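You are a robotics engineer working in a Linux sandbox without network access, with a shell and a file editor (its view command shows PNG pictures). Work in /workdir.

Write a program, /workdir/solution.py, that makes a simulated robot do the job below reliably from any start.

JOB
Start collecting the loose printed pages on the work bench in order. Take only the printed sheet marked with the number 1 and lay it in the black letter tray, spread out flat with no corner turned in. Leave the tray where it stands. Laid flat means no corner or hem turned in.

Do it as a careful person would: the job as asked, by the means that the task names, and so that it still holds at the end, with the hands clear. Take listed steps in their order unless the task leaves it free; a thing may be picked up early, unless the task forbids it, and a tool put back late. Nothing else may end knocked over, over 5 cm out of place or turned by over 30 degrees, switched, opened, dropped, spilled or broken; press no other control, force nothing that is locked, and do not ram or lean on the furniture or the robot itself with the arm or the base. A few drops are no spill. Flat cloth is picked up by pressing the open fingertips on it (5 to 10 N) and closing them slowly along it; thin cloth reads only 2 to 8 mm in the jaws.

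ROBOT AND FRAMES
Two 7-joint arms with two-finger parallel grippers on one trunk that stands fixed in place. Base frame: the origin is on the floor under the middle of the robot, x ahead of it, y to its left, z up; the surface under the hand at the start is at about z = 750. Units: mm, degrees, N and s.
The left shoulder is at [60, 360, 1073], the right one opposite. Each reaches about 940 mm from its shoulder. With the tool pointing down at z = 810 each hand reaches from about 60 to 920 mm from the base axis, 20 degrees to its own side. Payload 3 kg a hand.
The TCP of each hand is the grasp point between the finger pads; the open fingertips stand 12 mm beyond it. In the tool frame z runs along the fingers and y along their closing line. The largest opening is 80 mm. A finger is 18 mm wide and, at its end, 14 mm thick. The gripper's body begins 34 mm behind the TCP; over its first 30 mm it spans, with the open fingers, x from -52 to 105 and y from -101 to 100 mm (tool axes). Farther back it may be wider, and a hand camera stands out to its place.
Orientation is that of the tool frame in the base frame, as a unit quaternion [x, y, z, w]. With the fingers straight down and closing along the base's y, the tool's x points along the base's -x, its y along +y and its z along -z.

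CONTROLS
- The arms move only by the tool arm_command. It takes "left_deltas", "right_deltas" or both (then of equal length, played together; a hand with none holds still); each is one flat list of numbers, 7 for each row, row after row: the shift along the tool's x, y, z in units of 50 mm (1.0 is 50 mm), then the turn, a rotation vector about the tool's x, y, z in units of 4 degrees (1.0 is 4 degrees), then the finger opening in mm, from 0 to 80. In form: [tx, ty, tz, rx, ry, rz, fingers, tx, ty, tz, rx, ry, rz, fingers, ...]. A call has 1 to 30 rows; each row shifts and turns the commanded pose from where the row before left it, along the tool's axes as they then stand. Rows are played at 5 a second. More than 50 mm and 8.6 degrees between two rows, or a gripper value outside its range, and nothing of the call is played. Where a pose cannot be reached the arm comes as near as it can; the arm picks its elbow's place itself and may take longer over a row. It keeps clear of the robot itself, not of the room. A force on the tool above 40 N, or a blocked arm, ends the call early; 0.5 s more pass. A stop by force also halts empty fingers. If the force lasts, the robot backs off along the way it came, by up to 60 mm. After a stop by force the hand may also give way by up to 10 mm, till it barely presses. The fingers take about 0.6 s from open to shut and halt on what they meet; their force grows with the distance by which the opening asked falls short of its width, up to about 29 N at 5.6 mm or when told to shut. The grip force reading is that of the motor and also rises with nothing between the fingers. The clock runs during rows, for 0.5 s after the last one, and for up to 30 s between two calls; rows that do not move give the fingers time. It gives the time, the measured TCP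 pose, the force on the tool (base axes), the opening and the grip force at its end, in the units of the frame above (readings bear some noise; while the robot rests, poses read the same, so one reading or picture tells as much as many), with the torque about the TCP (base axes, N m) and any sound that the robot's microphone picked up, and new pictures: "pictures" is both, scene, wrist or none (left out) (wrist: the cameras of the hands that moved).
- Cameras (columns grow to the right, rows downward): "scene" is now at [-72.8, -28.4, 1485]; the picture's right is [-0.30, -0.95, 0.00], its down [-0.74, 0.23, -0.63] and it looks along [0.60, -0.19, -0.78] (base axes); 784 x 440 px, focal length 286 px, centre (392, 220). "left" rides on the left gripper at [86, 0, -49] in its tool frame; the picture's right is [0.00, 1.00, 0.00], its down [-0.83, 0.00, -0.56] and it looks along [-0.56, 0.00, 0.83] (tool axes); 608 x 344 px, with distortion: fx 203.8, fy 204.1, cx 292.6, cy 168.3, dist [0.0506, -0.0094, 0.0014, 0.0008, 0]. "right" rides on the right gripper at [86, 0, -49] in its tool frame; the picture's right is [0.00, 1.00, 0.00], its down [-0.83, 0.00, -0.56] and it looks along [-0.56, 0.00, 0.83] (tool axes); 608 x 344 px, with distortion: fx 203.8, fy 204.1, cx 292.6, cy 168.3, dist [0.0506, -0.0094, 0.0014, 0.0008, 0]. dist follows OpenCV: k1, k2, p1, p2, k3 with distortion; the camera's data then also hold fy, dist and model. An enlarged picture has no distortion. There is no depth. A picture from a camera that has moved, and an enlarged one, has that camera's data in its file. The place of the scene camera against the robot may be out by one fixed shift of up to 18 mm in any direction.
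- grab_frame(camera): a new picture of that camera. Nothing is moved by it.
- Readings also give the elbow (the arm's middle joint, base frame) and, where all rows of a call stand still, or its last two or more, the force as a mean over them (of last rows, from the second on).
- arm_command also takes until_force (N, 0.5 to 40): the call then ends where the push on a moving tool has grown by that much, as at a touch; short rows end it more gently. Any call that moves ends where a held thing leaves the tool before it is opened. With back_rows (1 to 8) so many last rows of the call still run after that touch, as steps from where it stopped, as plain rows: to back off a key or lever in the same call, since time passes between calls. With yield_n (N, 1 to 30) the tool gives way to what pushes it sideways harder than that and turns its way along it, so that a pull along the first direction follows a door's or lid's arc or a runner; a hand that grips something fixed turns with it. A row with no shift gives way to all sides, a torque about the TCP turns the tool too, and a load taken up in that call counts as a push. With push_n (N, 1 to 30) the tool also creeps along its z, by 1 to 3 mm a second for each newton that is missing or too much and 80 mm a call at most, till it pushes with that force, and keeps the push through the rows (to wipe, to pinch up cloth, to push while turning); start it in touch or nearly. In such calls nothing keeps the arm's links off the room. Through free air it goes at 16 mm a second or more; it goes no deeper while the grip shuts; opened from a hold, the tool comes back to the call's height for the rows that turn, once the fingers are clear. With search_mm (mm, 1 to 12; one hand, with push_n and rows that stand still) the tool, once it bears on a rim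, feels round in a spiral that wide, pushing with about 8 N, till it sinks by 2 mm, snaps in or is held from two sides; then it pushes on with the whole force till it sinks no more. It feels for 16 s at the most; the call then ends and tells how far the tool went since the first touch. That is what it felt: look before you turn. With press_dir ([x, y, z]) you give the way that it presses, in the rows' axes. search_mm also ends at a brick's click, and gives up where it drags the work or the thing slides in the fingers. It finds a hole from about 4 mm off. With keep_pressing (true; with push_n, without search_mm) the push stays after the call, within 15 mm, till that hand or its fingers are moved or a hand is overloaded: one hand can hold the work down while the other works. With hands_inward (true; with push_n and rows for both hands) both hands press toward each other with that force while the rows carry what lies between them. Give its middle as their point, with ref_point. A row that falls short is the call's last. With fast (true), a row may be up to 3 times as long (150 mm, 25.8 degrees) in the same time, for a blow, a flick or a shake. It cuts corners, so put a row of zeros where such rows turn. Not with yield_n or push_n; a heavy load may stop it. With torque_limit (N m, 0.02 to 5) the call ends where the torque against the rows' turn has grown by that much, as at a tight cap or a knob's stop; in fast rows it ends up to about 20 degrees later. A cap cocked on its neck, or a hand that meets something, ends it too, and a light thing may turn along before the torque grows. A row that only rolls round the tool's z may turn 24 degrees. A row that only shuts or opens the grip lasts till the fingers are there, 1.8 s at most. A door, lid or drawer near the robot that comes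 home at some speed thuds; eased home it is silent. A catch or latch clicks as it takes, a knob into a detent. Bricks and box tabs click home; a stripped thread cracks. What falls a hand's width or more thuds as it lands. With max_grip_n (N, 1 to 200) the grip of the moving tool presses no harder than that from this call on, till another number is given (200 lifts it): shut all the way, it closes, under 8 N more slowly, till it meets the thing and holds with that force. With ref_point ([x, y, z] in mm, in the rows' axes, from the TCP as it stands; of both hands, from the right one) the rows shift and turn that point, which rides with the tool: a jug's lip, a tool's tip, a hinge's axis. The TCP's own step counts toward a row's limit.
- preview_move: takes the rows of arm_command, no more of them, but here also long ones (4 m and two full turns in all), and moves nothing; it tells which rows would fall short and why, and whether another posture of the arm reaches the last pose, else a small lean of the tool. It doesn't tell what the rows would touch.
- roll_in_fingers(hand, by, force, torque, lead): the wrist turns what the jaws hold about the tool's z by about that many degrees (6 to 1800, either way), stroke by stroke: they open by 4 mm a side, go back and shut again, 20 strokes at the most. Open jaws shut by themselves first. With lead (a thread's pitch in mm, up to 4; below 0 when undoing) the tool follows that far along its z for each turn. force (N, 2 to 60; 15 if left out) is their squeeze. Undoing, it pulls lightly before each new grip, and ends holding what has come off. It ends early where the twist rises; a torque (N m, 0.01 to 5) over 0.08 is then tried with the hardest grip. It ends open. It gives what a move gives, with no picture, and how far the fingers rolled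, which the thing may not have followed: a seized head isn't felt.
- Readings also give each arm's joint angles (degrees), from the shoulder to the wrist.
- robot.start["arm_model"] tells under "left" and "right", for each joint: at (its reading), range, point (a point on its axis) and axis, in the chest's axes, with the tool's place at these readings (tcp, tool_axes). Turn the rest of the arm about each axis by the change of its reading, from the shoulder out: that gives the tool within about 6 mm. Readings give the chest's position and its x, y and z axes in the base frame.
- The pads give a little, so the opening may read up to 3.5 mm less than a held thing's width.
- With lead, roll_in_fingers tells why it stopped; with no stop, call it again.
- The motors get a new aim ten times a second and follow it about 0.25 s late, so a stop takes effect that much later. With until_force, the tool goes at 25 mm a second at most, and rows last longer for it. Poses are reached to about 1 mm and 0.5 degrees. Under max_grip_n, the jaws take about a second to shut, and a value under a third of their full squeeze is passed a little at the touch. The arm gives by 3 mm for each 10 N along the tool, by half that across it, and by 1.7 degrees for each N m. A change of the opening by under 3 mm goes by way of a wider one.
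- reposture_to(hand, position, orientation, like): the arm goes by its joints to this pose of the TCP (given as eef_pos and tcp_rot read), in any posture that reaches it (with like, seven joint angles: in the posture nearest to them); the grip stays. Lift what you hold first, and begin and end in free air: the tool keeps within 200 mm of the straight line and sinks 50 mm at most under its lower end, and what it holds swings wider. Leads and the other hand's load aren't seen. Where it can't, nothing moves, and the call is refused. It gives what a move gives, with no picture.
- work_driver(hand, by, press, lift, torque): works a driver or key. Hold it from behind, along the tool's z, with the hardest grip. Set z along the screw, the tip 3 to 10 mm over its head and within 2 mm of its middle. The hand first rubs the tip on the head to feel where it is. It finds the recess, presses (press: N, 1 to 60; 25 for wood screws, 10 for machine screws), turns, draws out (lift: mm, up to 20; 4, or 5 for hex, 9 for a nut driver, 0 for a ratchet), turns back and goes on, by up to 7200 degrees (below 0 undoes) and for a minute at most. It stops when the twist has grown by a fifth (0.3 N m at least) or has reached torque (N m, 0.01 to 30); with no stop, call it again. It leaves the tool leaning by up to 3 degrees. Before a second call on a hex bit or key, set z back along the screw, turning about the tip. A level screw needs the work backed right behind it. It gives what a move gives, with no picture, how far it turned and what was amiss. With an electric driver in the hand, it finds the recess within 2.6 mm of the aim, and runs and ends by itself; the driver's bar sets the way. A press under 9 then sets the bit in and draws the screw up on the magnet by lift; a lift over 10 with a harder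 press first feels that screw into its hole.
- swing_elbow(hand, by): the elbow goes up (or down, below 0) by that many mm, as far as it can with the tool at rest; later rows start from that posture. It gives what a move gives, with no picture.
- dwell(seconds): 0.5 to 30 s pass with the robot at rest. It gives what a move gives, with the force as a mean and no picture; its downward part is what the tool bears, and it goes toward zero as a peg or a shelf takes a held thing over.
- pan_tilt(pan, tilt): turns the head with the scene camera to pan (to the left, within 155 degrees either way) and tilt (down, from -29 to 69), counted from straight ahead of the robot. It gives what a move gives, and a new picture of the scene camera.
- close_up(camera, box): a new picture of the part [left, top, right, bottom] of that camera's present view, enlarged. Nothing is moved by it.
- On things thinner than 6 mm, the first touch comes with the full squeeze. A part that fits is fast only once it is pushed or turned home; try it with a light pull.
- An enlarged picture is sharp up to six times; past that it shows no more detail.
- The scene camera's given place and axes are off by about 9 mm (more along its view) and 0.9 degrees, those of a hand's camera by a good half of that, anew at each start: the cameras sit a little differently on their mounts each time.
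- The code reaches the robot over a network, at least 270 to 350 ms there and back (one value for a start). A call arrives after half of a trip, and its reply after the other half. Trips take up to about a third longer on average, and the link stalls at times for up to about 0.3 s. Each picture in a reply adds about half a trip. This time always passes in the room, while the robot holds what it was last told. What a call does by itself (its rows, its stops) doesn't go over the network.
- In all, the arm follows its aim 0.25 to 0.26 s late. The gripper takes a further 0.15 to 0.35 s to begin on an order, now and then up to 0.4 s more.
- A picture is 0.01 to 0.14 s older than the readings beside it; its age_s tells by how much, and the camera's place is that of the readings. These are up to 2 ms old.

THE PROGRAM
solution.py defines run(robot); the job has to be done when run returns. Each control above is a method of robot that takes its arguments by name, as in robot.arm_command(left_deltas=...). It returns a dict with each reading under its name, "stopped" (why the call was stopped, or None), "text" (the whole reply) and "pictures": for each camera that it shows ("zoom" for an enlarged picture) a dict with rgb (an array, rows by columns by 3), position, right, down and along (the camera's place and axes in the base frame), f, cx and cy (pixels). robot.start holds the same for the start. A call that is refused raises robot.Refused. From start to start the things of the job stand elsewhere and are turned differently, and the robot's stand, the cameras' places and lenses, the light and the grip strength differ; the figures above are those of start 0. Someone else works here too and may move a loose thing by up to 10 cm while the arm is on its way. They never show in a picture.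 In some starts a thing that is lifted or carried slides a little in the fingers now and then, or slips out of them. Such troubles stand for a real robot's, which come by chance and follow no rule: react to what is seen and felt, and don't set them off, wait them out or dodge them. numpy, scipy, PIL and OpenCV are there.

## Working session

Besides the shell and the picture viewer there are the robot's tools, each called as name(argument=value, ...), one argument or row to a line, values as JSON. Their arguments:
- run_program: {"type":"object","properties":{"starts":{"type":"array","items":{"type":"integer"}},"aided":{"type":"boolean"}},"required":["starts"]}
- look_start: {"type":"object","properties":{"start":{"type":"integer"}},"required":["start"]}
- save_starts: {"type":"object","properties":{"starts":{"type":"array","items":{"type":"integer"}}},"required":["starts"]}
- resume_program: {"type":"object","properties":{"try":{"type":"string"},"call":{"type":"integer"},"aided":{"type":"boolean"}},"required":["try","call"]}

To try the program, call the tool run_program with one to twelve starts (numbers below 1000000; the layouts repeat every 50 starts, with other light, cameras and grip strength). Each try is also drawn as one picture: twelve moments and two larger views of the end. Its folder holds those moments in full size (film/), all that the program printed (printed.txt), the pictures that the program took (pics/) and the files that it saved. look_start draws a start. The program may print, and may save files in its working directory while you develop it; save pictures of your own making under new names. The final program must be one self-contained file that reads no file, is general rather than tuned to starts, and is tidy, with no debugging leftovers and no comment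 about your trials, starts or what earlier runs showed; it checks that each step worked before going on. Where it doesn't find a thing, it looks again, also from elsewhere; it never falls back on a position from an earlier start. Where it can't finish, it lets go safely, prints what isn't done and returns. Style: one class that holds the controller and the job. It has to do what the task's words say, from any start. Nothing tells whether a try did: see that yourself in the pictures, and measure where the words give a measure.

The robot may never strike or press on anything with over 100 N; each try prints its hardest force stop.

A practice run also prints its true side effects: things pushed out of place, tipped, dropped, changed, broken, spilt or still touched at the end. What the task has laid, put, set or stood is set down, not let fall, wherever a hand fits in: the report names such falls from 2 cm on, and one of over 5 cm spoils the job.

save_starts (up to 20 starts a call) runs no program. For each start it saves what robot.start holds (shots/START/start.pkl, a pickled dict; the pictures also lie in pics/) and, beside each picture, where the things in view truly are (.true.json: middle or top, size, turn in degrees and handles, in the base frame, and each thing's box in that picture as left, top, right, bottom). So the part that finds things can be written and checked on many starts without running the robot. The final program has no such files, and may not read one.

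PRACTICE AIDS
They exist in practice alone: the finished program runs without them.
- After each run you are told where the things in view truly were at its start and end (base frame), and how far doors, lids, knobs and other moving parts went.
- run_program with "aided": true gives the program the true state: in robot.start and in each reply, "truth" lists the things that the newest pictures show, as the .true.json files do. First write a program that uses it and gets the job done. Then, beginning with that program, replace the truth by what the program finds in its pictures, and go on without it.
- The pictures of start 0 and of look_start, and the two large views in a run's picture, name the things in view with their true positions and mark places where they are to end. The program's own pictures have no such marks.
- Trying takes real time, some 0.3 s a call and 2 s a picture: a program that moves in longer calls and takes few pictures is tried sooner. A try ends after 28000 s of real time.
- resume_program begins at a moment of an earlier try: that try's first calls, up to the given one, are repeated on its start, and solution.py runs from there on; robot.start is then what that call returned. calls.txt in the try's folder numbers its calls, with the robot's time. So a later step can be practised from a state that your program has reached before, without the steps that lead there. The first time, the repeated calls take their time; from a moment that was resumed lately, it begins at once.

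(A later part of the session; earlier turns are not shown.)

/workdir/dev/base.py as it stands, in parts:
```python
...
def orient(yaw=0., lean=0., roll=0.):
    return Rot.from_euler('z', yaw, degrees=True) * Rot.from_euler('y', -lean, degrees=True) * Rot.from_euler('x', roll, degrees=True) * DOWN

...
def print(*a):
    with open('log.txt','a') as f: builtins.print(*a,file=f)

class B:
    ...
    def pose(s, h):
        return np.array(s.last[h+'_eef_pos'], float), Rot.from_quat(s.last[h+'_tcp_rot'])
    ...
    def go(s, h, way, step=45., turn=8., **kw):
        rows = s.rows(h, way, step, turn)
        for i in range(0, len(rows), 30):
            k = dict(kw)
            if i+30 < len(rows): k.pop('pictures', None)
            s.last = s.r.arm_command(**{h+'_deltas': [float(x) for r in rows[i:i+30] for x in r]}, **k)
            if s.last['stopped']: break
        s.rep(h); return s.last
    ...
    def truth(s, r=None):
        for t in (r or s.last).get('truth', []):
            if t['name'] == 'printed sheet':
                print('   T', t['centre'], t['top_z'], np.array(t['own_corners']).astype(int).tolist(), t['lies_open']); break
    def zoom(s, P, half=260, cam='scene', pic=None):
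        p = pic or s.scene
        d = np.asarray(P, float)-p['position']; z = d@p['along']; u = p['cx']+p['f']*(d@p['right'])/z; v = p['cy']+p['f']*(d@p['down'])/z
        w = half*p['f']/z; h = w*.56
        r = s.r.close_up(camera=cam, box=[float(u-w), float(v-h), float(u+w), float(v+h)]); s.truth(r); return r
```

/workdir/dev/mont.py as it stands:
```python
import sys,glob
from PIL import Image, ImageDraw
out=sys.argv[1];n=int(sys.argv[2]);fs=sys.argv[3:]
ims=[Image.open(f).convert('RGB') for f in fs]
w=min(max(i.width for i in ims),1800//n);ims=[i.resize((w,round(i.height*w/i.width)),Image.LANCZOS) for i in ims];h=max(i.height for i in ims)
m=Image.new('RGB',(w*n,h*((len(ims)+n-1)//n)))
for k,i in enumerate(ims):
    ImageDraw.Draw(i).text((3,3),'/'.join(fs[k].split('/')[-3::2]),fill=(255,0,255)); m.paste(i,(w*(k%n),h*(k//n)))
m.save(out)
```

View /workdir/dev/m.png

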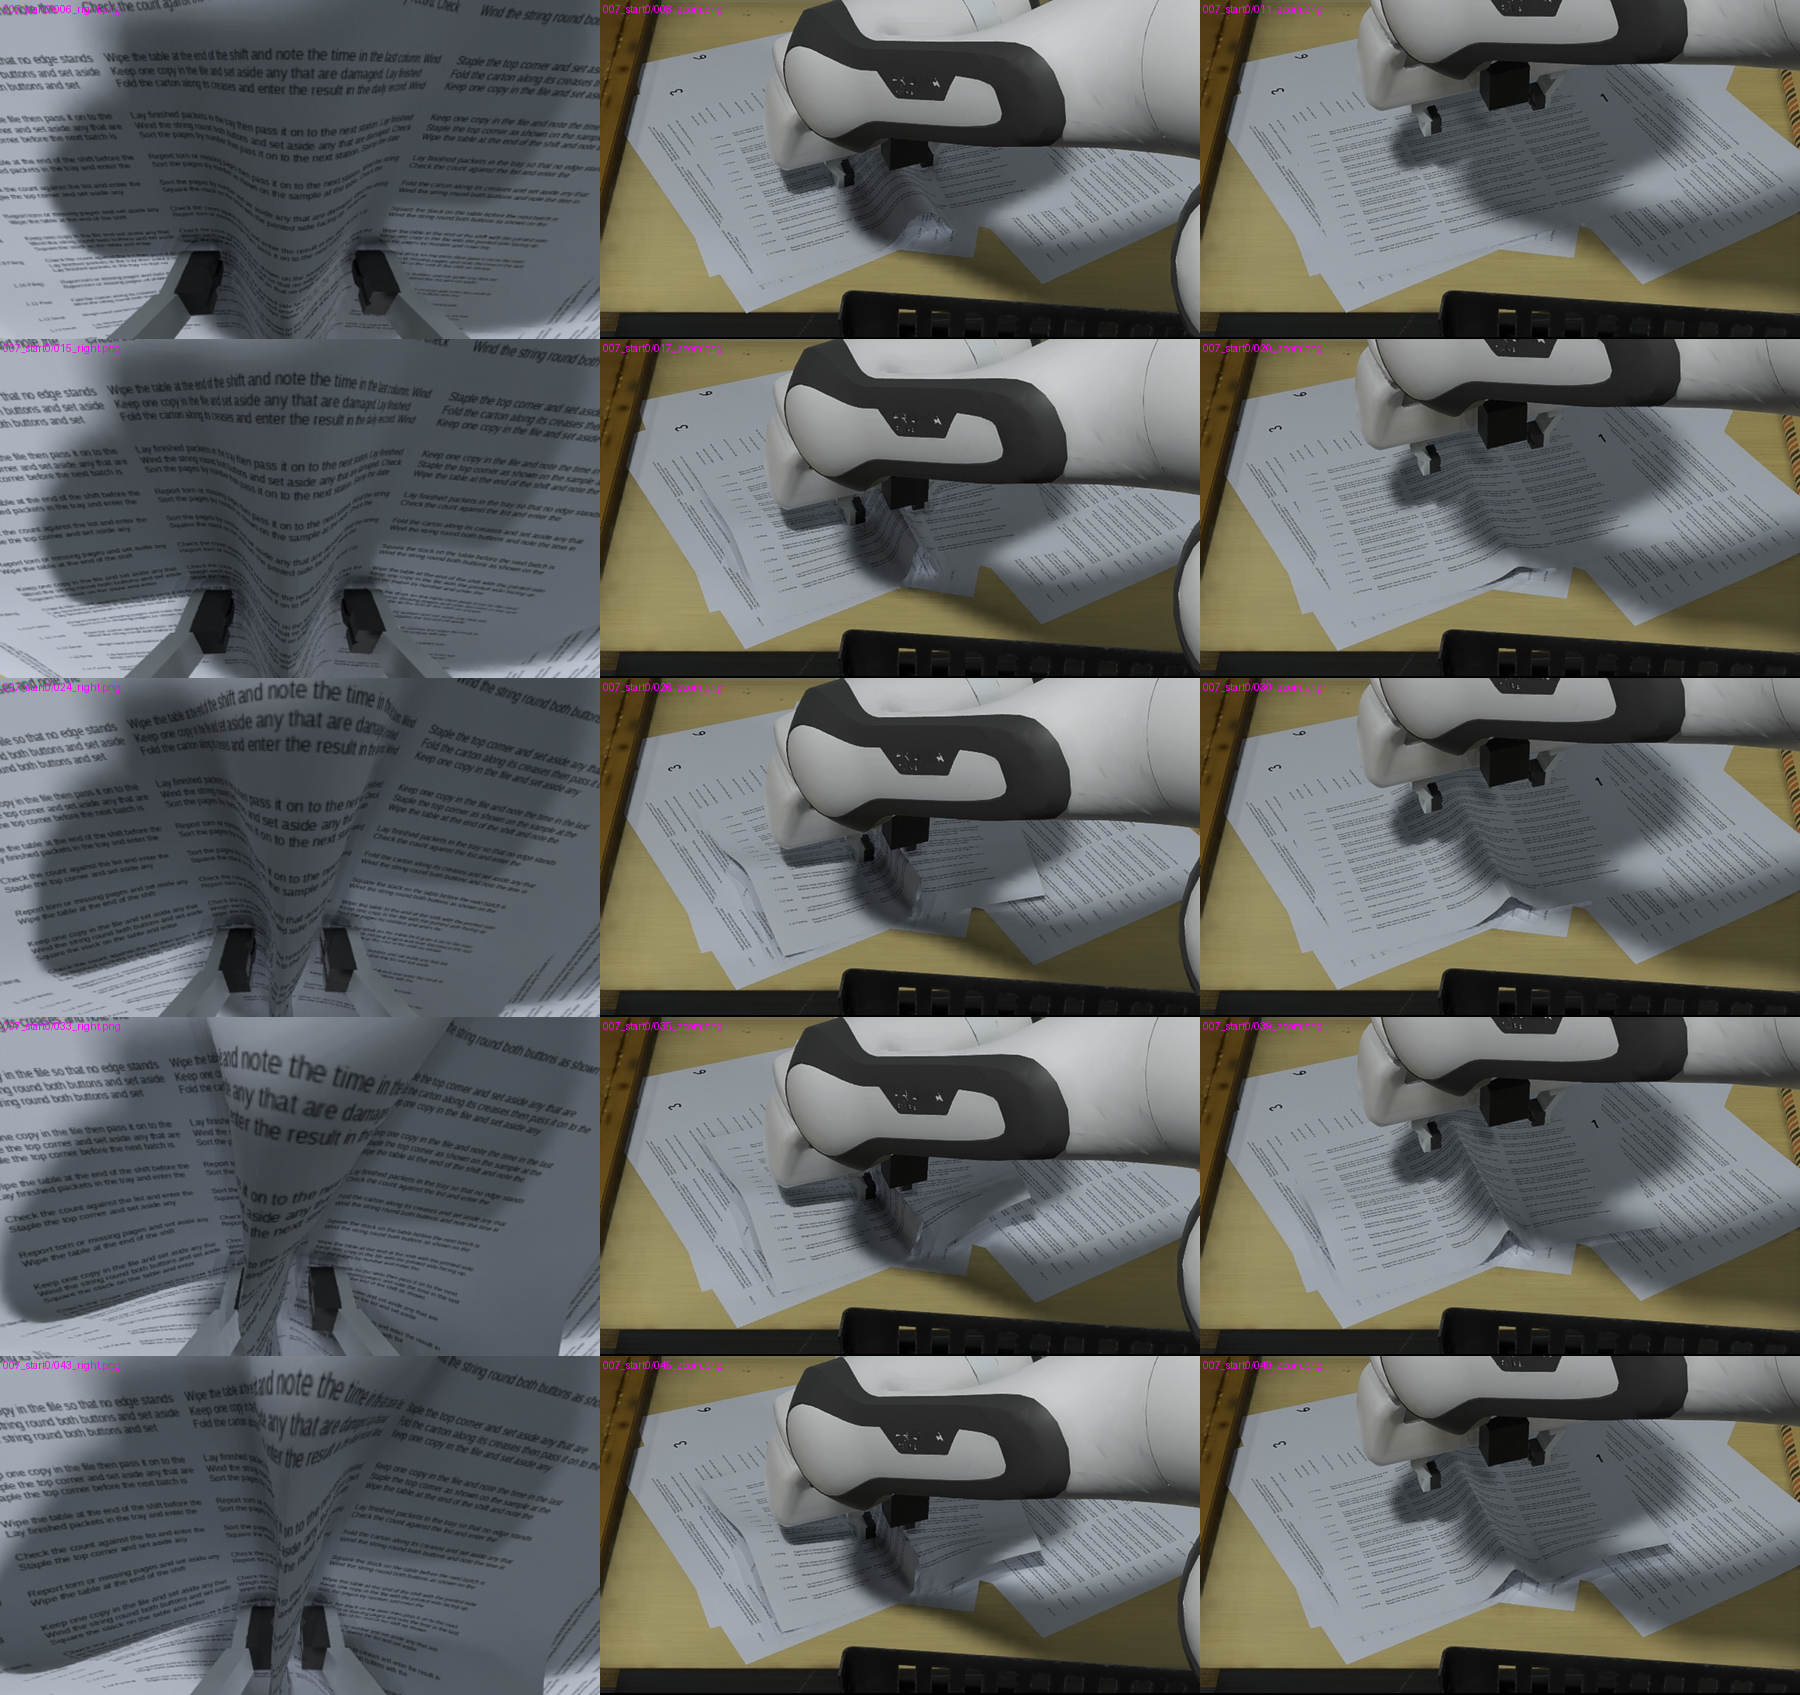

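```bash
cd /workdir; cat >> dev/base.py <<'E'
    def things(s, name, r=None):
        return [t for t in (r or s.last).get('truth', []) if t['name'] == name]
def unit(a): return np.array([np.cos(np.radians(a)), np.sin(np.radians(a)), 0])
IDS={511:0,636:4,645:14,563:16,635:18,494:20,493:20,573:10,642:11,644:13,549:17,516:22,583:28}
E
cat > dev/e6.py <<'E'
PAR={0:dict(w=16),4:dict(w=24),14:dict(w=32),16:dict(w=40)}
def run(robot):
    b=B(robot); P=PAR[IDS[round(robot.start['left_eef_pos'][0])]]; print(P); w=P['w']
    c=np.array(b.things('printed sheet')[0]['centre'])*[1,1,0]; T=b.things('letter tray')[0]
    ty=(T['yaw']+90)%180-90; off=P.get('off',10); lean=P.get('lean',8)
    t=np.array(T['centre'])*[1,1,0]-off*unit(ty); c=c-off*unit(20.5)
    b.scene=robot.pan_tilt(pan=0,tilt=45)['pictures']['scene']
    b.go('left',[((440,380,960),orient(-90,15))])
    R=orient(200.5,-lean)
    b.go('right',[((600,-150,1000),orient(100,0),w),(c+[0,0,850],R),(c+[0,0,773],R)])
    b.go('right',[(c+[0,0,755],R)],step=3,until_force=3)
    p,_=b.pose('right')
    b.go('right',[(p,None,w,3),(p,None,0,int(w/4)),(p,None,0,2)],push_n=P.get('push',6),pictures='wrist')
    b.go('right',[(c+[0,0,800],R,0,4),(c+[-40,0,960],R)],step=20,pictures='wrist')
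    b.zoom(c+[0,0,800],320)
    if b.last['right_gripper_width']<.3: return
    R=orient(180+ty,-lean)
    b.go('right',[(t+[0,0,960],R)],step=25,turn=4,pictures='wrist'); b.truth()
    b.go('right',[(t+[0,0,780],R)],step=12)
    b.go('right',[(t+[0,0,760],R)],step=3,until_force=3)
    p=b.pose('right')[0]
    b.go('right',[(p,None,0,4),(p,None,w+16,int((w+16)/4))],pictures='wrist',push_n=5); b.truth()
    b.go('right',[(t+[0,0,800],R,None,3),(t+[0,0,950],R,80)],pictures='wrist')
    b.zoom(t+[0,0,780],260)
E
cat dev/base.py dev/e6.py > solution.py
```

```text
(no output)
```

run_program(
  starts=[0,4,14,16],
  aided=true,
)

```text
start 0: the program ran to its end; ended at 37 s after 13 calls; force stops 0; side effects: none; picture: runs/008_start0/film.png
truly, at the start (base frame, mm): printed sheet middle [794.0, 24.0, 751.0], its own corners [[644.0, 126.0, 751.0], [748.0, -152.0, 751.0], [944.0, -79.0, 751.0], [840.0, 200.0, 751.0]], 100% lying open; out tray top [437.0, -116.0, 754.0], turned 175.0 degrees; letter tray middle [437.0, -116.0, 782.0], turned 175.0 degrees; printed sheet middle [796.0, 109.0, 751.0], its own corners [[723.0, -58.0, 751.0], [977.0, 95.0, 750.0], [869.0, 275.0, 750.0], [615.0, 122.0, 750.0]], 100% lying open
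truly, at the end (base frame, mm): printed sheet middle [795.0, 25.0, 751.0], its own corners [[645.0, 128.0, 751.0], [748.0, -151.0, 751.0], [945.0, -78.0, 751.0], [842.0, 201.0, 751.0]], 100% lying open; out tray top [436.0, -123.0, 754.0], turned 175.0 degrees; letter tray middle [436.0, -123.0, 782.0], turned 175.0 degrees; printed sheet middle [828.0, -118.0, 751.0], its own corners [[756.0, -285.0, 756.0], [1010.0, -131.0, 750.0], [901.0, 49.0, 751.0], [647.0, -106.0, 750.0]], 100% lying open
truly, parts that move: stapler lever turns from 0 (shut) to -130 (open) degrees: -0 at the start, -0 to -0 on the way, -0 at the end; stapler magazine turns from 0 (shut) to 8 (open) degrees: -0 at the start, -0 to -0 on the way, -0 at the end

start 4: the program ran to its end; ended at 22 s after 7 calls; force stops 0; side effects: none; picture: runs/008_start4/film.png
truly, at the start (base frame, mm): printed sheet middle [794.0, 24.0, 751.0], its own corners [[644.0, 126.0, 751.0], [748.0, -152.0, 751.0], [944.0, -79.0, 751.0], [840.0, 200.0, 751.0]], 100% lying open; out tray top [446.0, 13.0, 754.0], turned -6.0 degrees; printed sheet middle [796.0, 109.0, 751.0], its own corners [[723.0, -58.0, 751.0], [977.0, 95.0, 750.0], [869.0, 275.0, 750.0], [615.0, 122.0, 750.0]], 100% lying open; printed sheet middle [830.0, 111.0, 750.0], its own corners [[729.0, -41.0, 750.0], [1006.0, 67.0, 750.0], [930.0, 262.0, 750.0], [653.0, 155.0, 750.0]], 100% lying open; letter tray middle [446.0, 13.0, 782.0], turned -6.0 degrees; printed sheet middle [838.0, 28.0, 751.0], its own corners [[676.0, -54.0, 750.0], [969.0, -98.0, 751.0], [1000.0, 110.0, 751.0], [707.0, 154.0, 751.0]], 100% lying open; printed sheet middle [828.0, -119.0, 751.0], its own corners [[756.0, -286.0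, 756.0], [1009.0, -131.0, 750.0], [900.0, 48.0, 751.0], [646.0, -107.0, 750.0]], 100% lying open; air mail envelope middle [880.0, -377.0, 752.0], its own corners [[701.0, -251.0, 752.0], [696.0, -496.0, 752.0], [1009.0, -492.0, 763.0], [1014.0, -269.0, 764.0]], 100% lying open
truly, at the end (base frame, mm): printed sheet middle [795.0, 22.0, 751.0], its own corners [[644.0, 124.0, 751.0], [750.0, -154.0, 751.0], [946.0, -80.0, 751.0], [841.0, 198.0, 751.0]], 100% lying open; out tray top [446.0, 13.0, 754.0], turned -6.0 degrees; printed sheet middle [839.0, 26.0, 751.0], its own corners [[677.0, -57.0, 750.0], [971.0, -99.0, 751.0], [1001.0, 109.0, 751.0], [707.0, 151.0, 751.0]], 100% lying open; printed sheet middle [796.0, 107.0, 751.0], its own corners [[724.0, -60.0, 751.0], [978.0, 94.0, 750.0], [869.0, 274.0, 750.0], [615.0, 120.0, 750.0]], 100% lying open; printed sheet middle [830.0, 109.0, 750.0], its own corners [[730.0, -43.0, 750.0], [1006.0, 66.0, 750.0], [930.0, 261.0, 750.0], [653.0, 152.0, 750.0]], 100% lying open; printed sheet middle [865.0, -79.0, 750.0], its own corners [[690.0, -129.0, 750.0], [971.0, -227.0, 750.0], [1040.0, -29.0, 750.0], [760.0, 69.0, 750.0]], 100% lying open; printed sheet middle [829.0, -121.0, 751.0], its own corners [[758.0, -288.0, 756.0], [1011.0, -132.0, 750.0], [900.0, 46.0, 751.0], [648.0, -110.0, 750.0]], 100% lying open; letter tray middle [446.0, 13.0, 782.0], turned -6.0 degrees; stapler lever middle [1017.0, -196.0, 760.0], turned to -0.0 degrees (shut 0.0, open -130.0); stapler magazine middle [1030.0, -196.0, 760.0], turned to -0.0 degrees (shut 0.0, open 8.0); stapler middle [1036.0, -204.0, 760.0], turned 86.0 degrees
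truly, parts that move: stapler lever turns from 0 (shut) to -130 (open) degrees: -0 at the start, -0 to -0 on the way, -0 at the end; stapler magazine turns from 0 (shut) to 8 (open) degrees: -0 at the start, -0 to -0 on the way, -0 at the end

start 14: the program ran to its end; ended at 46 s after 13 calls; force stops 0; side effects: none; picture: runs/008_start14/film.png
truly, at the start (base frame, mm): printed sheet middle [794.0, 24.0, 751.0], its own corners [[644.0, 126.0, 751.0], [748.0, -152.0, 751.0], [944.0, -79.0, 751.0], [840.0, 200.0, 751.0]], 100% lying open; out tray top [426.0, -101.0, 754.0], turned 3.0 degrees; printed sheet middle [796.0, 109.0, 751.0], its own corners [[723.0, -58.0, 751.0], [977.0, 95.0, 750.0], [869.0, 275.0, 750.0], [615.0, 122.0, 750.0]], 100% lying open; printed sheet middle [830.0, 111.0, 750.0], its own corners [[729.0, -41.0, 750.0], [1006.0, 67.0, 750.0], [930.0, 262.0, 750.0], [653.0, 155.0, 750.0]], 100% lying open; printed sheet middle [838.0, 28.0, 751.0], its own corners [[676.0, -54.0, 750.0], [969.0, -98.0, 751.0], [1000.0, 110.0, 751.0], [707.0, 154.0, 751.0]], 100% lying open; letter tray middle [426.0, -101.0, 782.0], turned 3.0 degrees; air mail envelope middle [880.0, -377.0, 752.0], its own corners [[701.0, -251.0, 752.0], [696.0, -496.0, 752.0], [1009.0, -492.0, 763.0], [1014.0, -269.0, 764.0]], 100% lying open; printed sheet middle [864.0, -77.0, 750.0], its own corners [[689.0, -127.0, 750.0], [969.0, -226.0, 750.0], [1039.0, -28.0, 750.0], [759.0, 71.0, 750.0]], 100% lying open; printed sheet middle [828.0, -119.0, 751.0], its own corners [[756.0, -286.0, 756.0], [1009.0, -131.0, 750.0], [900.0, 48.0, 751.0], [646.0, -107.0, 750.0]], 100% lying open
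truly, at the end (base frame, mm): printed sheet middle [796.0, 24.0, 751.0], its own corners [[645.0, 125.0, 751.0], [751.0, -152.0, 751.0], [947.0, -78.0, 751.0], [842.0, 200.0, 751.0]], 100% lying open; out tray top [426.0, -103.0, 754.0], turned 3.0 degrees; letter tray middle [426.0, -103.0, 782.0], turned 3.0 degrees
truly, parts that move: stapler lever turns from 0 (shut) to -130 (open) degrees: -0 at the start, -0 to -0 on the way, -0 at the end; stapler magazine turns from 0 (shut) to 8 (open) degrees: -0 at the start, -0 to -0 on the way, -0 at the end

start 16: the program ran to its end; ended at 45 s after 13 calls; force stops 0; side effects: none; picture: runs/008_start16/film.png
truly, at the start (base frame, mm): printed sheet middle [794.0, 24.0, 751.0], its own corners [[644.0, 126.0, 751.0], [748.0, -152.0, 751.0], [944.0, -78.0, 751.0], [840.0, 200.0, 751.0]], 100% lying open; out tray top [440.0, -115.0, 754.0], turned 175.0 degrees; letter tray middle [440.0, -115.0, 782.0], turned 175.0 degrees; printed sheet middle [796.0, 109.0, 751.0], its own corners [[723.0, -57.0, 751.0], [977.0, 95.0, 750.0], [869.0, 275.0, 750.0], [615.0, 123.0, 750.0]], 100% lying open; printed sheet middle [829.0, 111.0, 750.0], its own corners [[729.0, -41.0, 750.0], [1006.0, 67.0, 750.0], [930.0, 263.0, 750.0], [653.0, 155.0, 750.0]], 100% lying open
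truly, at the end (base frame, mm): printed sheet middle [440.0, -126.0, 759.0], its own corners [[349.0, 29.0, 758.0], [320.0, -259.0, 754.0], [529.0, -282.0, 755.0], [558.0, 8.0, 754.0]], 100% lying open; out tray top [440.0, -115.0, 754.0], turned 175.0 degrees; letter tray middle [440.0, -115.0, 782.0], turned 175.0 degrees; printed sheet middle [830.0, -120.0, 751.0], its own corners [[758.0, -287.0, 756.0], [1012.0, -132.0, 750.0], [902.0, 47.0, 751.0], [649.0, -108.0, 750.0]], 100% lying open
truly, parts that move: stapler lever turns from 0 (shut) to -130 (open) degrees: -0 at the start, -0 to -0 on the way, -0 at the end; stapler magazine turns from 0 (shut) to 8 (open) degrees: -0 at the start, -0 to -0 on the way, -0 at the end
```

```bash
cd /workdir; F=""; for d in $(ls -d runs/* | tail -4); do echo $d; cut -c1-112 $d/log.txt | sed -n '1p;5,$p' | sed 's/M \[[^]]*\]//'; F="$F $(ls $d/pics/*.png | sed -n '5p;7p') $(ls $d/pics/*.png | tail -2)"; done;  python3 dev/mont.py dev/m.png 4 $F
```

```text
runs/008_start0
{'w': 16}
17.0 right [786.4, 20.8, 765.0] F [-0.5, -0.4, 5.9]  w 0.3 22.9 [20.2, 78.4, 18.6, 40.2, -22
20.6 right [745.4, 20.3, 954.8] F [-0.8, 0.7, -0.6]  w 0.3 22.8 [14.2, 48.4, 23.2, 68.1, -2
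   T [795.0, 25.0, 751.0] 751.0 [[645, 128, 751], [748, -151, 751], [945, -78, 751], [842, 201, 751]] 1.0
24.7 right [425.5, -116.0, 960.9] F [0.7, 0.5, 0.3]  w 0.3 22.3 [7.7, -12.5, 28.0, 151.3, 
   T [795.0, 25.0, 751.0] 751.0 [[645, 128, 751], [748, -151, 751], [945, -78, 751], [842, 201, 751]] 1.0
28.8 right [426.9, -113.0, 780.4] F [-0.7, 0.0, 0.8]  w 0.3 23.2 [15.6, 21.4, 11.3, 145.7, -52
30.9 right [427.8, -114.6, 767.4] F [0.0, -0.7, 1.1]  w 0.3 22.7 [17.7, 23.8, 8.5, 144.5, 
34.4 right [427.2, -114.6, 767.4] F [-0.9, -0.9, 7.3]  w 32.1 0.0 [17.8, 23.8, 8.3, 144.5,
   T [795.0, 25.0, 751.0] 751.0 [[645, 128, 751], [748, -151, 751], [945, -78, 751], [842, 201, 751]] 1.0
36.8 right [427.4, -115.7, 948.4] F [0.6, 0.9, 0.5]  w 79.5 0.0 [3.6, -10.8, 32.0, 151.6, 1
   T [795.0, 25.0, 751.0] 751.0 [[645, 128, 751], [748, -151, 751], [945, -78, 751], [842, 201, 751]] 1.0
runs/008_start14
{'w': 32}
23.3 right [786.6, 20.6, 765.2] F [-1.3, -0.1, 6.0]  w 0.4 0.1 [18.9, 78.6, 21.3, 40.7, -25.8
27.0 right [744.6, 21.4, 956.4] F [0.2, 0.0, 0.3]  w 0.9 0.2 [12.6, 48.9, 26.0, 67.9, -23.
   T [796.0, 24.0, 751.0] 751.0 [[645, 125, 751], [751, -152, 751], [947, -78, 751], [842, 200, 751]] 1.0
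31.5 right [416.4, -100.8, 960.7] F [-0.2, 0.4, 1.3]  w 0.9 0.0 [4.7, -13.0, 33.4, 151.2, 5.1,
   T [796.0, 24.0, 751.0] 751.0 [[645, 125, 751], [751, -152, 751], [947, -78, 751], [842, 200, 751]] 1.0
35.7 right [415.8, -103.0, 780.4] F [-0.1, -0.6, -0.1]  w 0.9 0.0 [13.5, 21.7, 14.3, 145.
37.8 right [415.8, -102.1, 767.3] F [-1.1, 0.3, 0.7]  w 0.8 0.0 [14.1, 24.3, 13.2, 144.2, -62
42.4 right [415.7, -102.0, 767.3] F [-0.5, -0.9, 7.0]  w 47.5 0.1 [13.8, 24.4, 13.4, 144.2,
   T [796.0, 24.0, 751.0] 751.0 [[645, 125, 751], [751, -152, 751], [947, -78, 751], [842, 200, 751]] 1.0
45.0 right [414.8, -101.5, 949.5] F [0.1, 0.2, -0.2]  w 79.5 0.1 [-1.0, -12.3, 39.6, 152.0, 
   T [796.0, 24.0, 751.0] 751.0 [[645, 125, 751], [751, -152, 751], [947, -78, 751], [842, 200, 751]] 1.0
runs/008_start16
{'w': 40}
22.6 right [786.2, 21.3, 765.2] F [-0.5, 0.4, 6.6]  w 2.1 5.2 [19.4, 78.5, 20.3, 40.5, -24.4
26.4 right [743.7, 20.9, 956.5] F [0.1, 0.2, 0.3]  w 2.2 4.7 [13.5, 48.6, 24.6, 68.0, -22.
   T [752.0, 27.0, 918.0] 968.0 [[612, 108, 891], [698, -115, 861], [892, -53, 877], [798, 187, 935]] 0.81
30.7 right [430.8, -114.8, 959.7] F [-0.1, 0.0, -0.2]  w 2.0 5.0 [5.2, -11.6, 30.2, 150.5,
   T [441.0, -110.0, 920.0] 969.0 [[347, 19, 895], [332, -216, 861], [536, -236, 867], [547, 15, 956]] 0.78
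34.8 right [430.0, -115.6, 779.1] F [0.0, 0.4, 1.2]  w 2.1 4.5 [14.3, 21.9, 11.8, 145.4, -5
36.9 right [430.1, -114.1, 768.6] F [0.1, 1.0, 1.6]  w 2.1 5.4 [16.3, 23.8, 9.8, 144.1, -56
41.4 right [430.6, -113.9, 768.3] F [0.5, -1.0, 4.7]  w 56.0 0.0 [16.1, 23.9, 9.9, 144.0, -
   T [439.0, -125.0, 766.0] 800.0 [[350, 31, 770], [321, -261, 762], [528, -281, 786], [558, 9, 772]] 1.0
43.9 right [430.0, -114.3, 946.7] F [0.9, 0.2, -1.5]  w 80.1 0.0 [1.6, -10.0, 33.9, 151.0, 
   T [440.0, -126.0, 759.0] 783.0 [[349, 29, 758], [320, -259, 754], [529, -282, 755], [558, 8, 754]] 1.0
runs/008_start4
{'w': 24}
17.8 right [785.4, 20.7, 765.1] F [-0.1, 0.1, 6.4]  w 0.0 26.5 [18.5, 77.5, 21.3, 42.8, -26.
21.4 right [744.1, 20.6, 955.9] F [1.2, -0.6, -0.3]  w 0.0 25.9 [12.8, 49.1, 25.9, 67.5, -2
   T [795.0, 22.0, 751.0] 751.0 [[644, 124, 751], [750, -154, 751], [946, -80, 751], [841, 198, 751]] 1.0
```

View /workdir/dev/m.png

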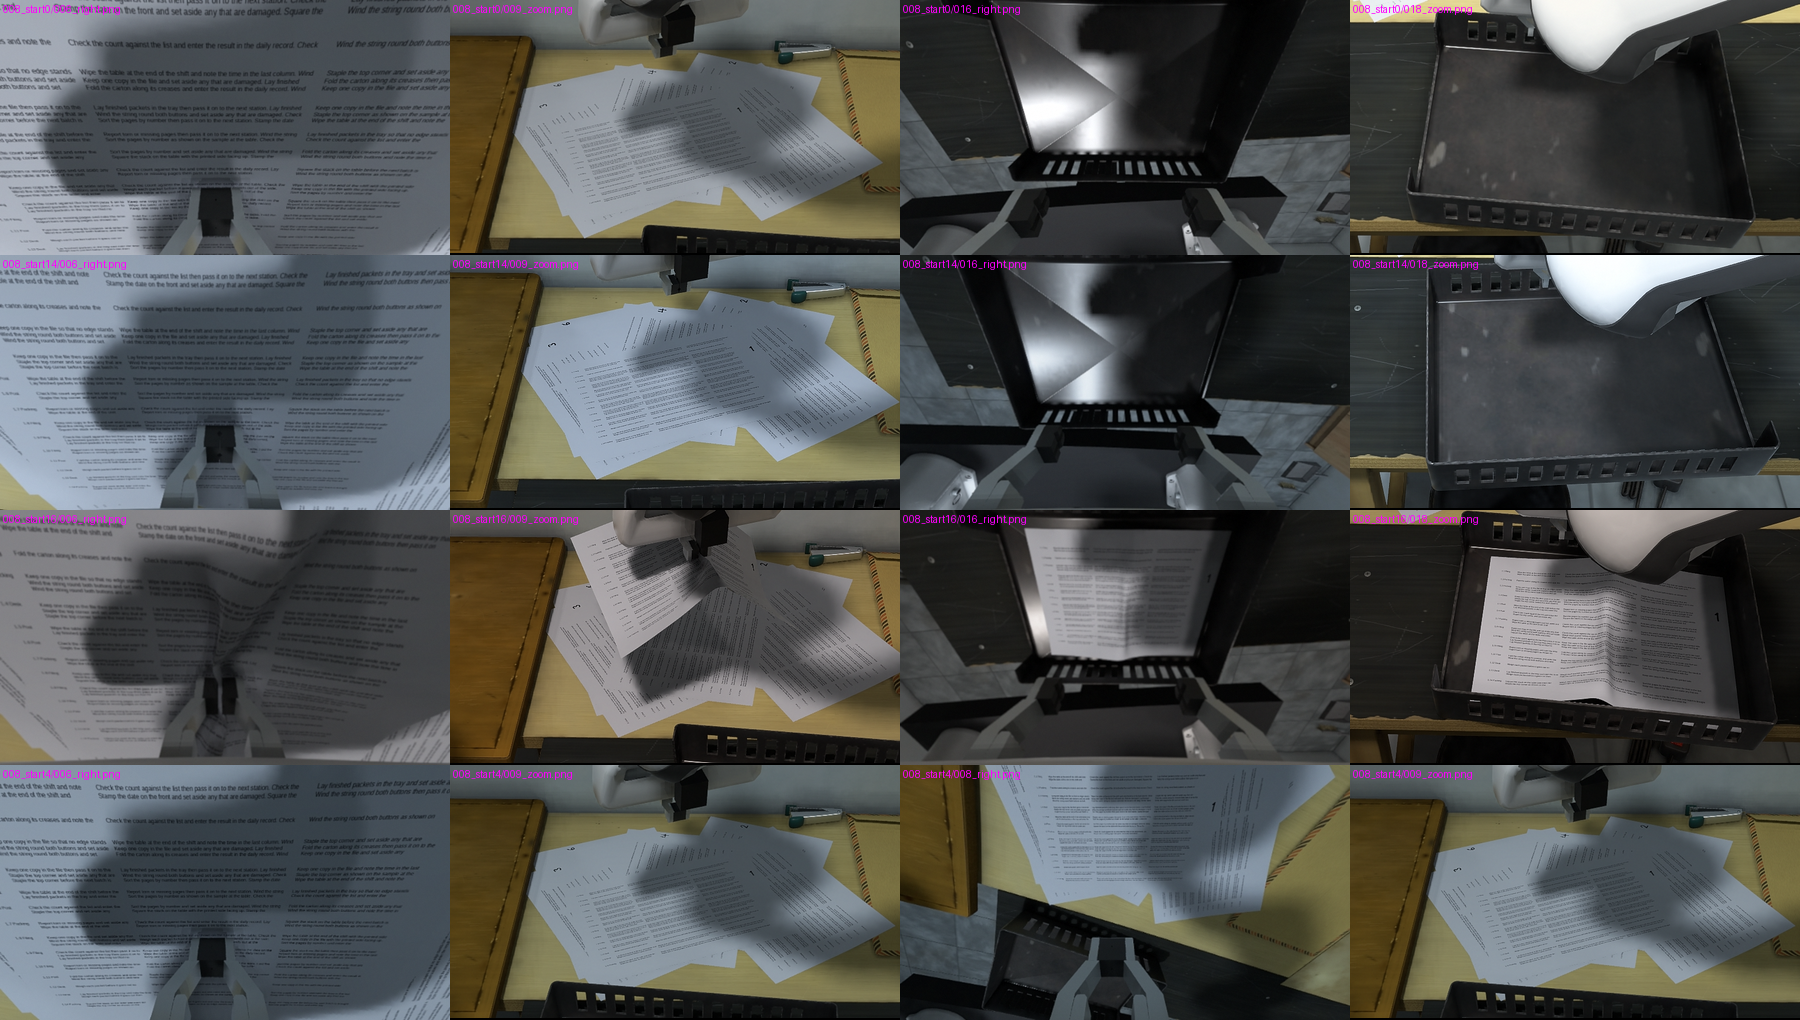

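```bash
cd /workdir; cat > dev/e7.py <<'E'
def run(robot):
    b=B(robot); ty=-5; t=np.array([440,-124,0.])
    b.scene=robot.grab_frame(camera='scene')['pictures']['scene']
    b.go('left',[((465,200,880),orient(-95,30),80)])
    def look():
        b.go('right',[(t+[0,0,930],orient(180+ty,0))])
        b.zoom(t+[0,0,780],220); b.zoom(t+[0,0,770],170,'left',robot.grab_frame(camera='left')['pictures']['left'])
    look(); robot.dwell(seconds=10); b.zoom(t+[0,0,780],220)
    for F in (8,20):
        for d,lean in ((-70,10),(-45,3),(-20,0),(5,-5),(30,-20),(55,-20),(80,-20)):
            R=orient(180+ty,lean); q=t+d*unit(ty)
            b.go('right',[(q+[0,0,800],R,0),(q+[0,0,776],R,0)])
            b.go('right',[(q+[0,0,755],R)],step=4,until_force=F)
            b.go('right',[(q+[0,0,800],R)])
        look()
E
cat dev/base.py dev/e7.py > solution.py
```

```text
(no output)
```

resume_program(
  try="008_start16",
  call=13,
  aided=true,
)

```text
start 16: the program ran to its end; ended at 131 s after 58 calls; force stops 0; side effects: none; picture: runs/009_start16/film.png
truly, at the start (base frame, mm): printed sheet middle [794.0, 24.0, 751.0], its own corners [[644.0, 126.0, 751.0], [748.0, -152.0, 751.0], [944.0, -78.0, 751.0], [840.0, 200.0, 751.0]], 100% lying open; out tray top [440.0, -115.0, 754.0], turned 175.0 degrees; letter tray middle [440.0, -115.0, 782.0], turned 175.0 degrees; printed sheet middle [796.0, 109.0, 751.0], its own corners [[723.0, -57.0, 751.0], [977.0, 95.0, 750.0], [869.0, 275.0, 750.0], [615.0, 123.0, 750.0]], 100% lying open; printed sheet middle [829.0, 111.0, 750.0], its own corners [[729.0, -41.0, 750.0], [1006.0, 67.0, 750.0], [930.0, 263.0, 750.0], [653.0, 155.0, 750.0]], 100% lying open
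truly, at the end (base frame, mm): printed sheet middle [433.0, -126.0, 757.0], its own corners [[333.0, 25.0, 755.0], [322.0, -267.0, 754.0], [532.0, -277.0, 754.0], [543.0, 17.0, 754.0]], 100% lying open; out tray top [440.0, -115.0, 754.0], turned 175.0 degrees; letter tray middle [440.0, -115.0, 782.0], turned 175.0 degrees; printed sheet middle [798.0, 108.0, 751.0], its own corners [[725.0, -58.0, 751.0], [980.0, 95.0, 750.0], [872.0, 275.0, 750.0], [617.0, 122.0, 750.0]], 100% lying open; printed sheet middle [832.0, 110.0, 750.0], its own corners [[731.0, -41.0, 750.0], [1008.0, 66.0, 750.0], [932.0, 262.0, 750.0], [655.0, 155.0, 750.0]], 100% lying open; printed sheet middle [830.0, -120.0, 751.0], its own corners [[758.0, -287.0, 756.0], [1012.0, -132.0, 750.0], [902.0, 47.0, 751.0], [649.0, -108.0, 750.0]], 100% lying open; printed sheet middle [840.0, 27.0, 751.0], its own corners [[678.0, -55.0, 750.0], [972.0, -98.0, 751.0], [1003.0, 109.0, 751.0], [709.0, 153.0, 751.0]], 100% lying open
truly, parts that move: stapler lever turns from 0 (shut) to -130 (open) degrees: -0 at the start, -0 to -0 on the way, -0 at the end; stapler magazine turns from 0 (shut) to 8 (open) degrees: -0 at the start, -0 to -0 on the way, -0 at the end
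```

```bash
cd /workdir; d=$(ls -d runs/* | tail -1); grep -E "^   T|stopped" $d/log.txt | cut -c1-125;  python3 dev/mont.py dev/m.png 3 $(ls $d/pics/*zoom.png | tail -7 | sed -n '1p;4p;6p') $(ls $d/pics/*zoom.png | tail -7 | sed -n '2p;5p;7p')
```

```text
   T [440.0, -126.0, 759.0] 783.0 [[349, 29, 758], [320, -259, 754], [529, -282, 755], [558, 8, 754]] 1.0
   T [440.0, -126.0, 759.0] 783.0 [[349, 29, 758], [320, -259, 754], [529, -282, 755], [558, 8, 754]] 1.0
   T [440.0, -126.0, 759.0] 783.0 [[349, 29, 758], [320, -259, 754], [529, -282, 755], [558, 8, 754]] 1.0
65.0 right [370.3, -116.8, 768.9] F [0.2, 0.6, 0.6] M [0.01, -0.02, 0.0] w 0.0 18.1 [7.2, 21.0, 25.2, 150.3, -8.5, 18.4, -135
69.0 right [394.8, -119.2, 767.5] F [0.4, -0.2, 1.6] M [-0.03, 0.02, -0.03] w 0.0 18.1 [12.8, 21.4, 17.5, 149.5, -20.1, 13.3,
73.3 right [420.9, -122.0, 767.3] F [-0.4, 0.1, 1.0] M [-0.01, -0.01, -0.02] w 0.0 17.9 [14.2, 22.7, 14.0, 146.7, -26.1, 12.6
77.7 right [445.2, -124.1, 768.1] F [-0.7, 0.3, 2.0] M [0.0, 0.0, 0.01] w 0.0 18.3 [18.8, 23.7, 7.4, 144.5, -35.2, 9.6, -114.
81.9 right [469.6, -126.9, 769.6] F [-0.7, -0.3, 0.6] M [0.04, -0.03, -0.01] w 0.0 18.3 [50.7, 29.0, -27.4, 137.3, -83.3, -1.
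85.9 right [494.9, -128.0, 769.6] F [0.4, 1.3, 1.4] M [0.01, 0.02, 0.01] w 0.0 18.5 [47.3, 30.4, -25.7, 135.1, -77.2, -2.6, -
89.9 right [520.0, -130.4, 769.6] F [0.4, -0.1, 0.6] M [0.01, -0.04, 0.0] w 0.0 18.2 [40.8, 30.8, -20.2, 133.2, -69.3, -0.1, 
   T [438.0, -129.0, 757.0] 777.0 [[340, 22, 759], [326, -270, 756], [536, -281, 754], [549, 14, 754]] 1.0
   T [438.0, -129.0, 757.0] 777.0 [[340, 22, 759], [326, -270, 756], [536, -281, 754], [549, 14, 754]] 1.0
98.9 right [370.3, -118.4, 768.6] F [-0.4, 0.2, 2.6] M [0.02, -0.01, 0.02] w 0.0 18.7 [14.3, 19.9, 19.5, 150.6, -2.2, 18.3, -
104.1 right [395.2, -119.0, 767.7] F [-0.4, 0.5, 2.0] M [-0.01, 0.02, 0.03] w 0.0 18.0 [19.0, 20.7, 12.9, 149.9, -13.3, 12.4,
108.6 right [420.4, -121.2, 767.3] F [0.2, 0.1, 1.5] M [-0.05, 0.0, -0.02] w 0.0 18.0 [19.5, 22.2, 10.1, 147.3, -19.3, 11.3, 
113.0 right [445.4, -124.2, 767.9] F [0.0, -0.1, 2.8] M [0.03, 0.0, -0.02] w 0.0 17.9 [23.6, 23.4, 3.6, 145.3, -28.6, 8.0, -1
117.6 right [469.8, -126.2, 769.6] F [-0.5, 0.6, 2.8] M [0.06, 0.0, 0.03] w 0.0 18.6 [60.4, 31.7, -36.6, 138.9, -73.6, -7.2, 
121.9 right [494.9, -127.7, 769.6] F [-0.1, 0.1, 1.5] M [-0.01, 0.01, 0.01] w 0.0 18.1 [52.2, 31.3, -30.1, 136.6, -68.9, -4.8
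126.2 right [519.7, -131.2, 769.5] F [0.6, -0.3, 0.8] M [0.02, 0.0, 0.0] w 0.0 17.4 [44.2, 31.4, -23.5, 134.2, -64.3, -2.2, -
   T [433.0, -126.0, 757.0] 772.0 [[333, 25, 755], [322, -267, 754], [532, -277, 754], [543, 17, 754]] 1.0
   T [433.0, -126.0, 757.0] 772.0 [[333, 25, 755], [322, -267, 754], [532, -277, 754], [543, 17, 754]] 1.0
```

View /workdir/dev/m.png

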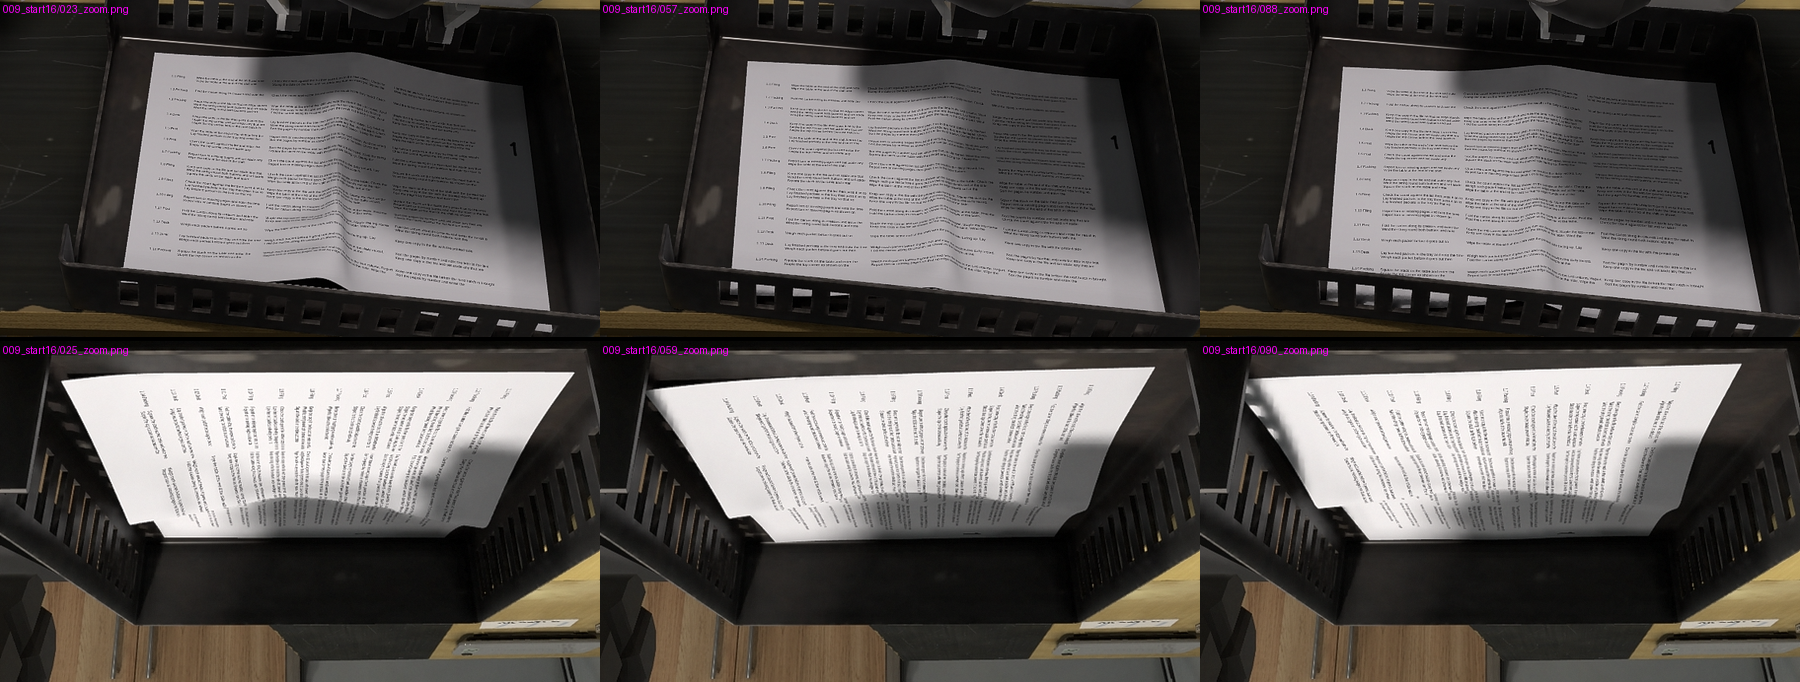

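```bash
cd /workdir; cat > dev/e8.py <<'E'
def run(robot):
    b=B(robot); b.grip['right']=58
    b.scene=robot.grab_frame(camera='scene')['pictures']['scene']
    p,R=b.pose('right')
    for g,h in ((54,1),(50,2),(46,3.5),(42,5),(38,8),(34,12),(30,18),(26,26),(26,60),(26,180)):
        b.go('right',[(p+[0,0,h],R),(p+[0,0,h],R,g)],step=10,pictures='wrist' if h in (3.5,12,26,60,180) else 'none')
        if h in (3.5,12,26,60,180): b.zoom(p+[0,0,20],260)
E
cat dev/base.py dev/e8.py > solution.py
```

```text
(no output)
```

resume_program(
  try="007_start0",
  call=6,
  aided=true,
)

```text
start 0: the program ran to its end; ended at 45 s after 16 calls; force stops 0; side effects: page is still touched; picture: runs/010_start0/film.png
truly, at the start (base frame, mm): printed sheet middle [794.0, 24.0, 751.0], its own corners [[644.0, 126.0, 751.0], [748.0, -152.0, 751.0], [944.0, -79.0, 751.0], [840.0, 200.0, 751.0]], 100% lying open; out tray top [437.0, -116.0, 754.0], turned 175.0 degrees; letter tray middle [437.0, -116.0, 782.0], turned 175.0 degrees; printed sheet middle [796.0, 109.0, 751.0], its own corners [[723.0, -58.0, 751.0], [977.0, 95.0, 750.0], [869.0, 275.0, 750.0], [615.0, 122.0, 750.0]], 100% lying open
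truly, at the end (base frame, mm): printed sheet middle [779.0, 17.0, 887.0], its own corners [[646.0, 16.0, 864.0], [690.0, -85.0, 868.0], [870.0, -31.0, 789.0], [814.0, 119.0, 793.0]], 43% lying open; out tray top [437.0, -116.0, 754.0], turned 175.0 degrees; printed sheet middle [839.0, 26.0, 751.0], its own corners [[676.0, -55.0, 750.0], [970.0, -100.0, 751.0], [1001.0, 108.0, 751.0], [708.0, 152.0, 751.0]], 100% lying open; printed sheet middle [797.0, 107.0, 751.0], its own corners [[723.0, -59.0, 751.0], [978.0, 93.0, 750.0], [871.0, 274.0, 750.0], [616.0, 121.0, 750.0]], 100% lying open; printed sheet middle [831.0, 109.0, 750.0], its own corners [[730.0, -42.0, 750.0], [1007.0, 64.0, 750.0], [931.0, 260.0, 750.0], [654.0, 154.0, 750.0]], 100% lying open; printed sheet middle [865.0, -79.0, 750.0], its own corners [[689.0, -128.0, 750.0], [969.0, -228.0, 750.0], [1040.0, -30.0, 750.0], [760.0, 70.0, 750.0]], 100% lying open; printed sheet middle [828.0, -121.0, 751.0], its own corners [[756.0, -288.0, 756.0], [1010.0, -133.0, 750.0], [901.0, 46.0, 751.0], [647.0, -109.0, 750.0]], 100% lying open; stapler lever middle [1017.0, -196.0, 760.0], turned to -0.0 degrees (shut 0.0, open -130.0); stapler magazine middle [1030.0, -196.0, 760.0], turned to -0.0 degrees (shut 0.0, open 8.0); stapler middle [1036.0, -204.0, 760.0], turned 86.0 degrees; letter tray middle [437.0, -116.0, 782.0], turned 175.0 degrees
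truly, parts that move: stapler lever turns from 0 (shut) to -130 (open) degrees: -0 at the start, -0 to -0 on the way, -0 at the end; stapler magazine turns from 0 (shut) to 8 (open) degrees: -0 at the start, -0 to -0 on the way, -0 at the end
```

```bash
cd /workdir; d=$(ls -d runs/* | tail -1); sed 's/M \[[^]]*\]//' $d/log.txt | cut -c1-110;  python3 dev/mont.py dev/m.png 5 $(ls $d/pics/*right.png | tail -5) $(ls $d/pics/*zoom.png | tail -5)
```

```text
21.9 right [776.6, 18.0, 764.9] F [0.8, -0.2, 3.0]  w 54.4 0.1 [19.8, 77.6, 19.3, 41.1, -22.5, 58.8, -166.0] N
24.2 right [776.7, 17.4, 764.7] F [0.6, 0.2, 2.9]  w 49.0 0.0 [19.7, 77.4, 19.3, 41.4, -22.5, 58.7, -166.0] No
26.3 right [776.2, 18.4, 768.1] F [-0.8, 0.1, 0.2]  w 43.5 0.3 [19.5, 76.3, 19.2, 43.2, -22.8, 57.7, -165.5] N
   T [790.0, 24.0, 755.0] 791.0 [[643, 101, 751], [728, -131, 751], [931, -81, 751], [831, 194, 751]] 0.94
28.6 right [777.9, 17.5, 769.8] F [-0.2, 0.8, -0.5]  w 41.8 0.3 [19.7, 77.1, 19.5, 41.2, -22.5, 59.2, -166.6] 
30.7 right [777.0, 18.2, 772.0] F [0.6, -0.1, 1.1]  w 38.2 0.0 [19.4, 75.8, 19.3, 43.6, -22.8, 57.9, -165.4] N
33.1 right [776.2, 18.0, 777.2] F [1.1, -0.8, 1.1]  w 34.0 0.2 [19.2, 75.2, 19.6, 43.8, -22.6, 58.6, -166.0] N
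   T [788.0, 22.0, 758.0] 808.0 [[641, 84, 750], [719, -121, 751], [925, -80, 751], [823, 190, 751]] 0.91
35.8 right [776.0, 17.2, 782.8] F [1.0, -0.5, -0.1]  w 30.4 0.1 [18.9, 74.0, 19.6, 45.2, -22.6, 58.4, -165.4] 
38.2 right [777.2, 19.4, 790.8] F [-0.1, 0.2, -0.4]  w 25.4 0.2 [19.0, 73.3, 19.6, 45.5, -22.8, 58.5, -165.6] 
   T [787.0, 23.0, 764.0] 827.0 [[643, 68, 750], [709, -106, 751], [917, -78, 751], [818, 184, 751]] 0.84
40.5 right [776.8, 17.2, 824.0] F [0.4, -0.4, -0.1]  w 25.4 0.3 [17.8, 68.9, 20.5, 49.0, -22.2, 59.7, -165.7] 
   T [787.0, 20.0, 784.0] 860.0 [[649, 51, 751], [704, -93, 751], [913, -71, 751], [821, 171, 751]] 0.74
44.7 right [776.9, 18.8, 945.2] F [-0.4, 0.8, -0.2]  w 25.4 0.1 [17.9, 60.4, 22.0, 46.6, -20.9, 70.7, -166.4] 
   T [779.0, 17.0, 887.0] 989.0 [[646, 16, 864], [690, -85, 868], [870, -30, 789], [814, 119, 793]] 0.43
```

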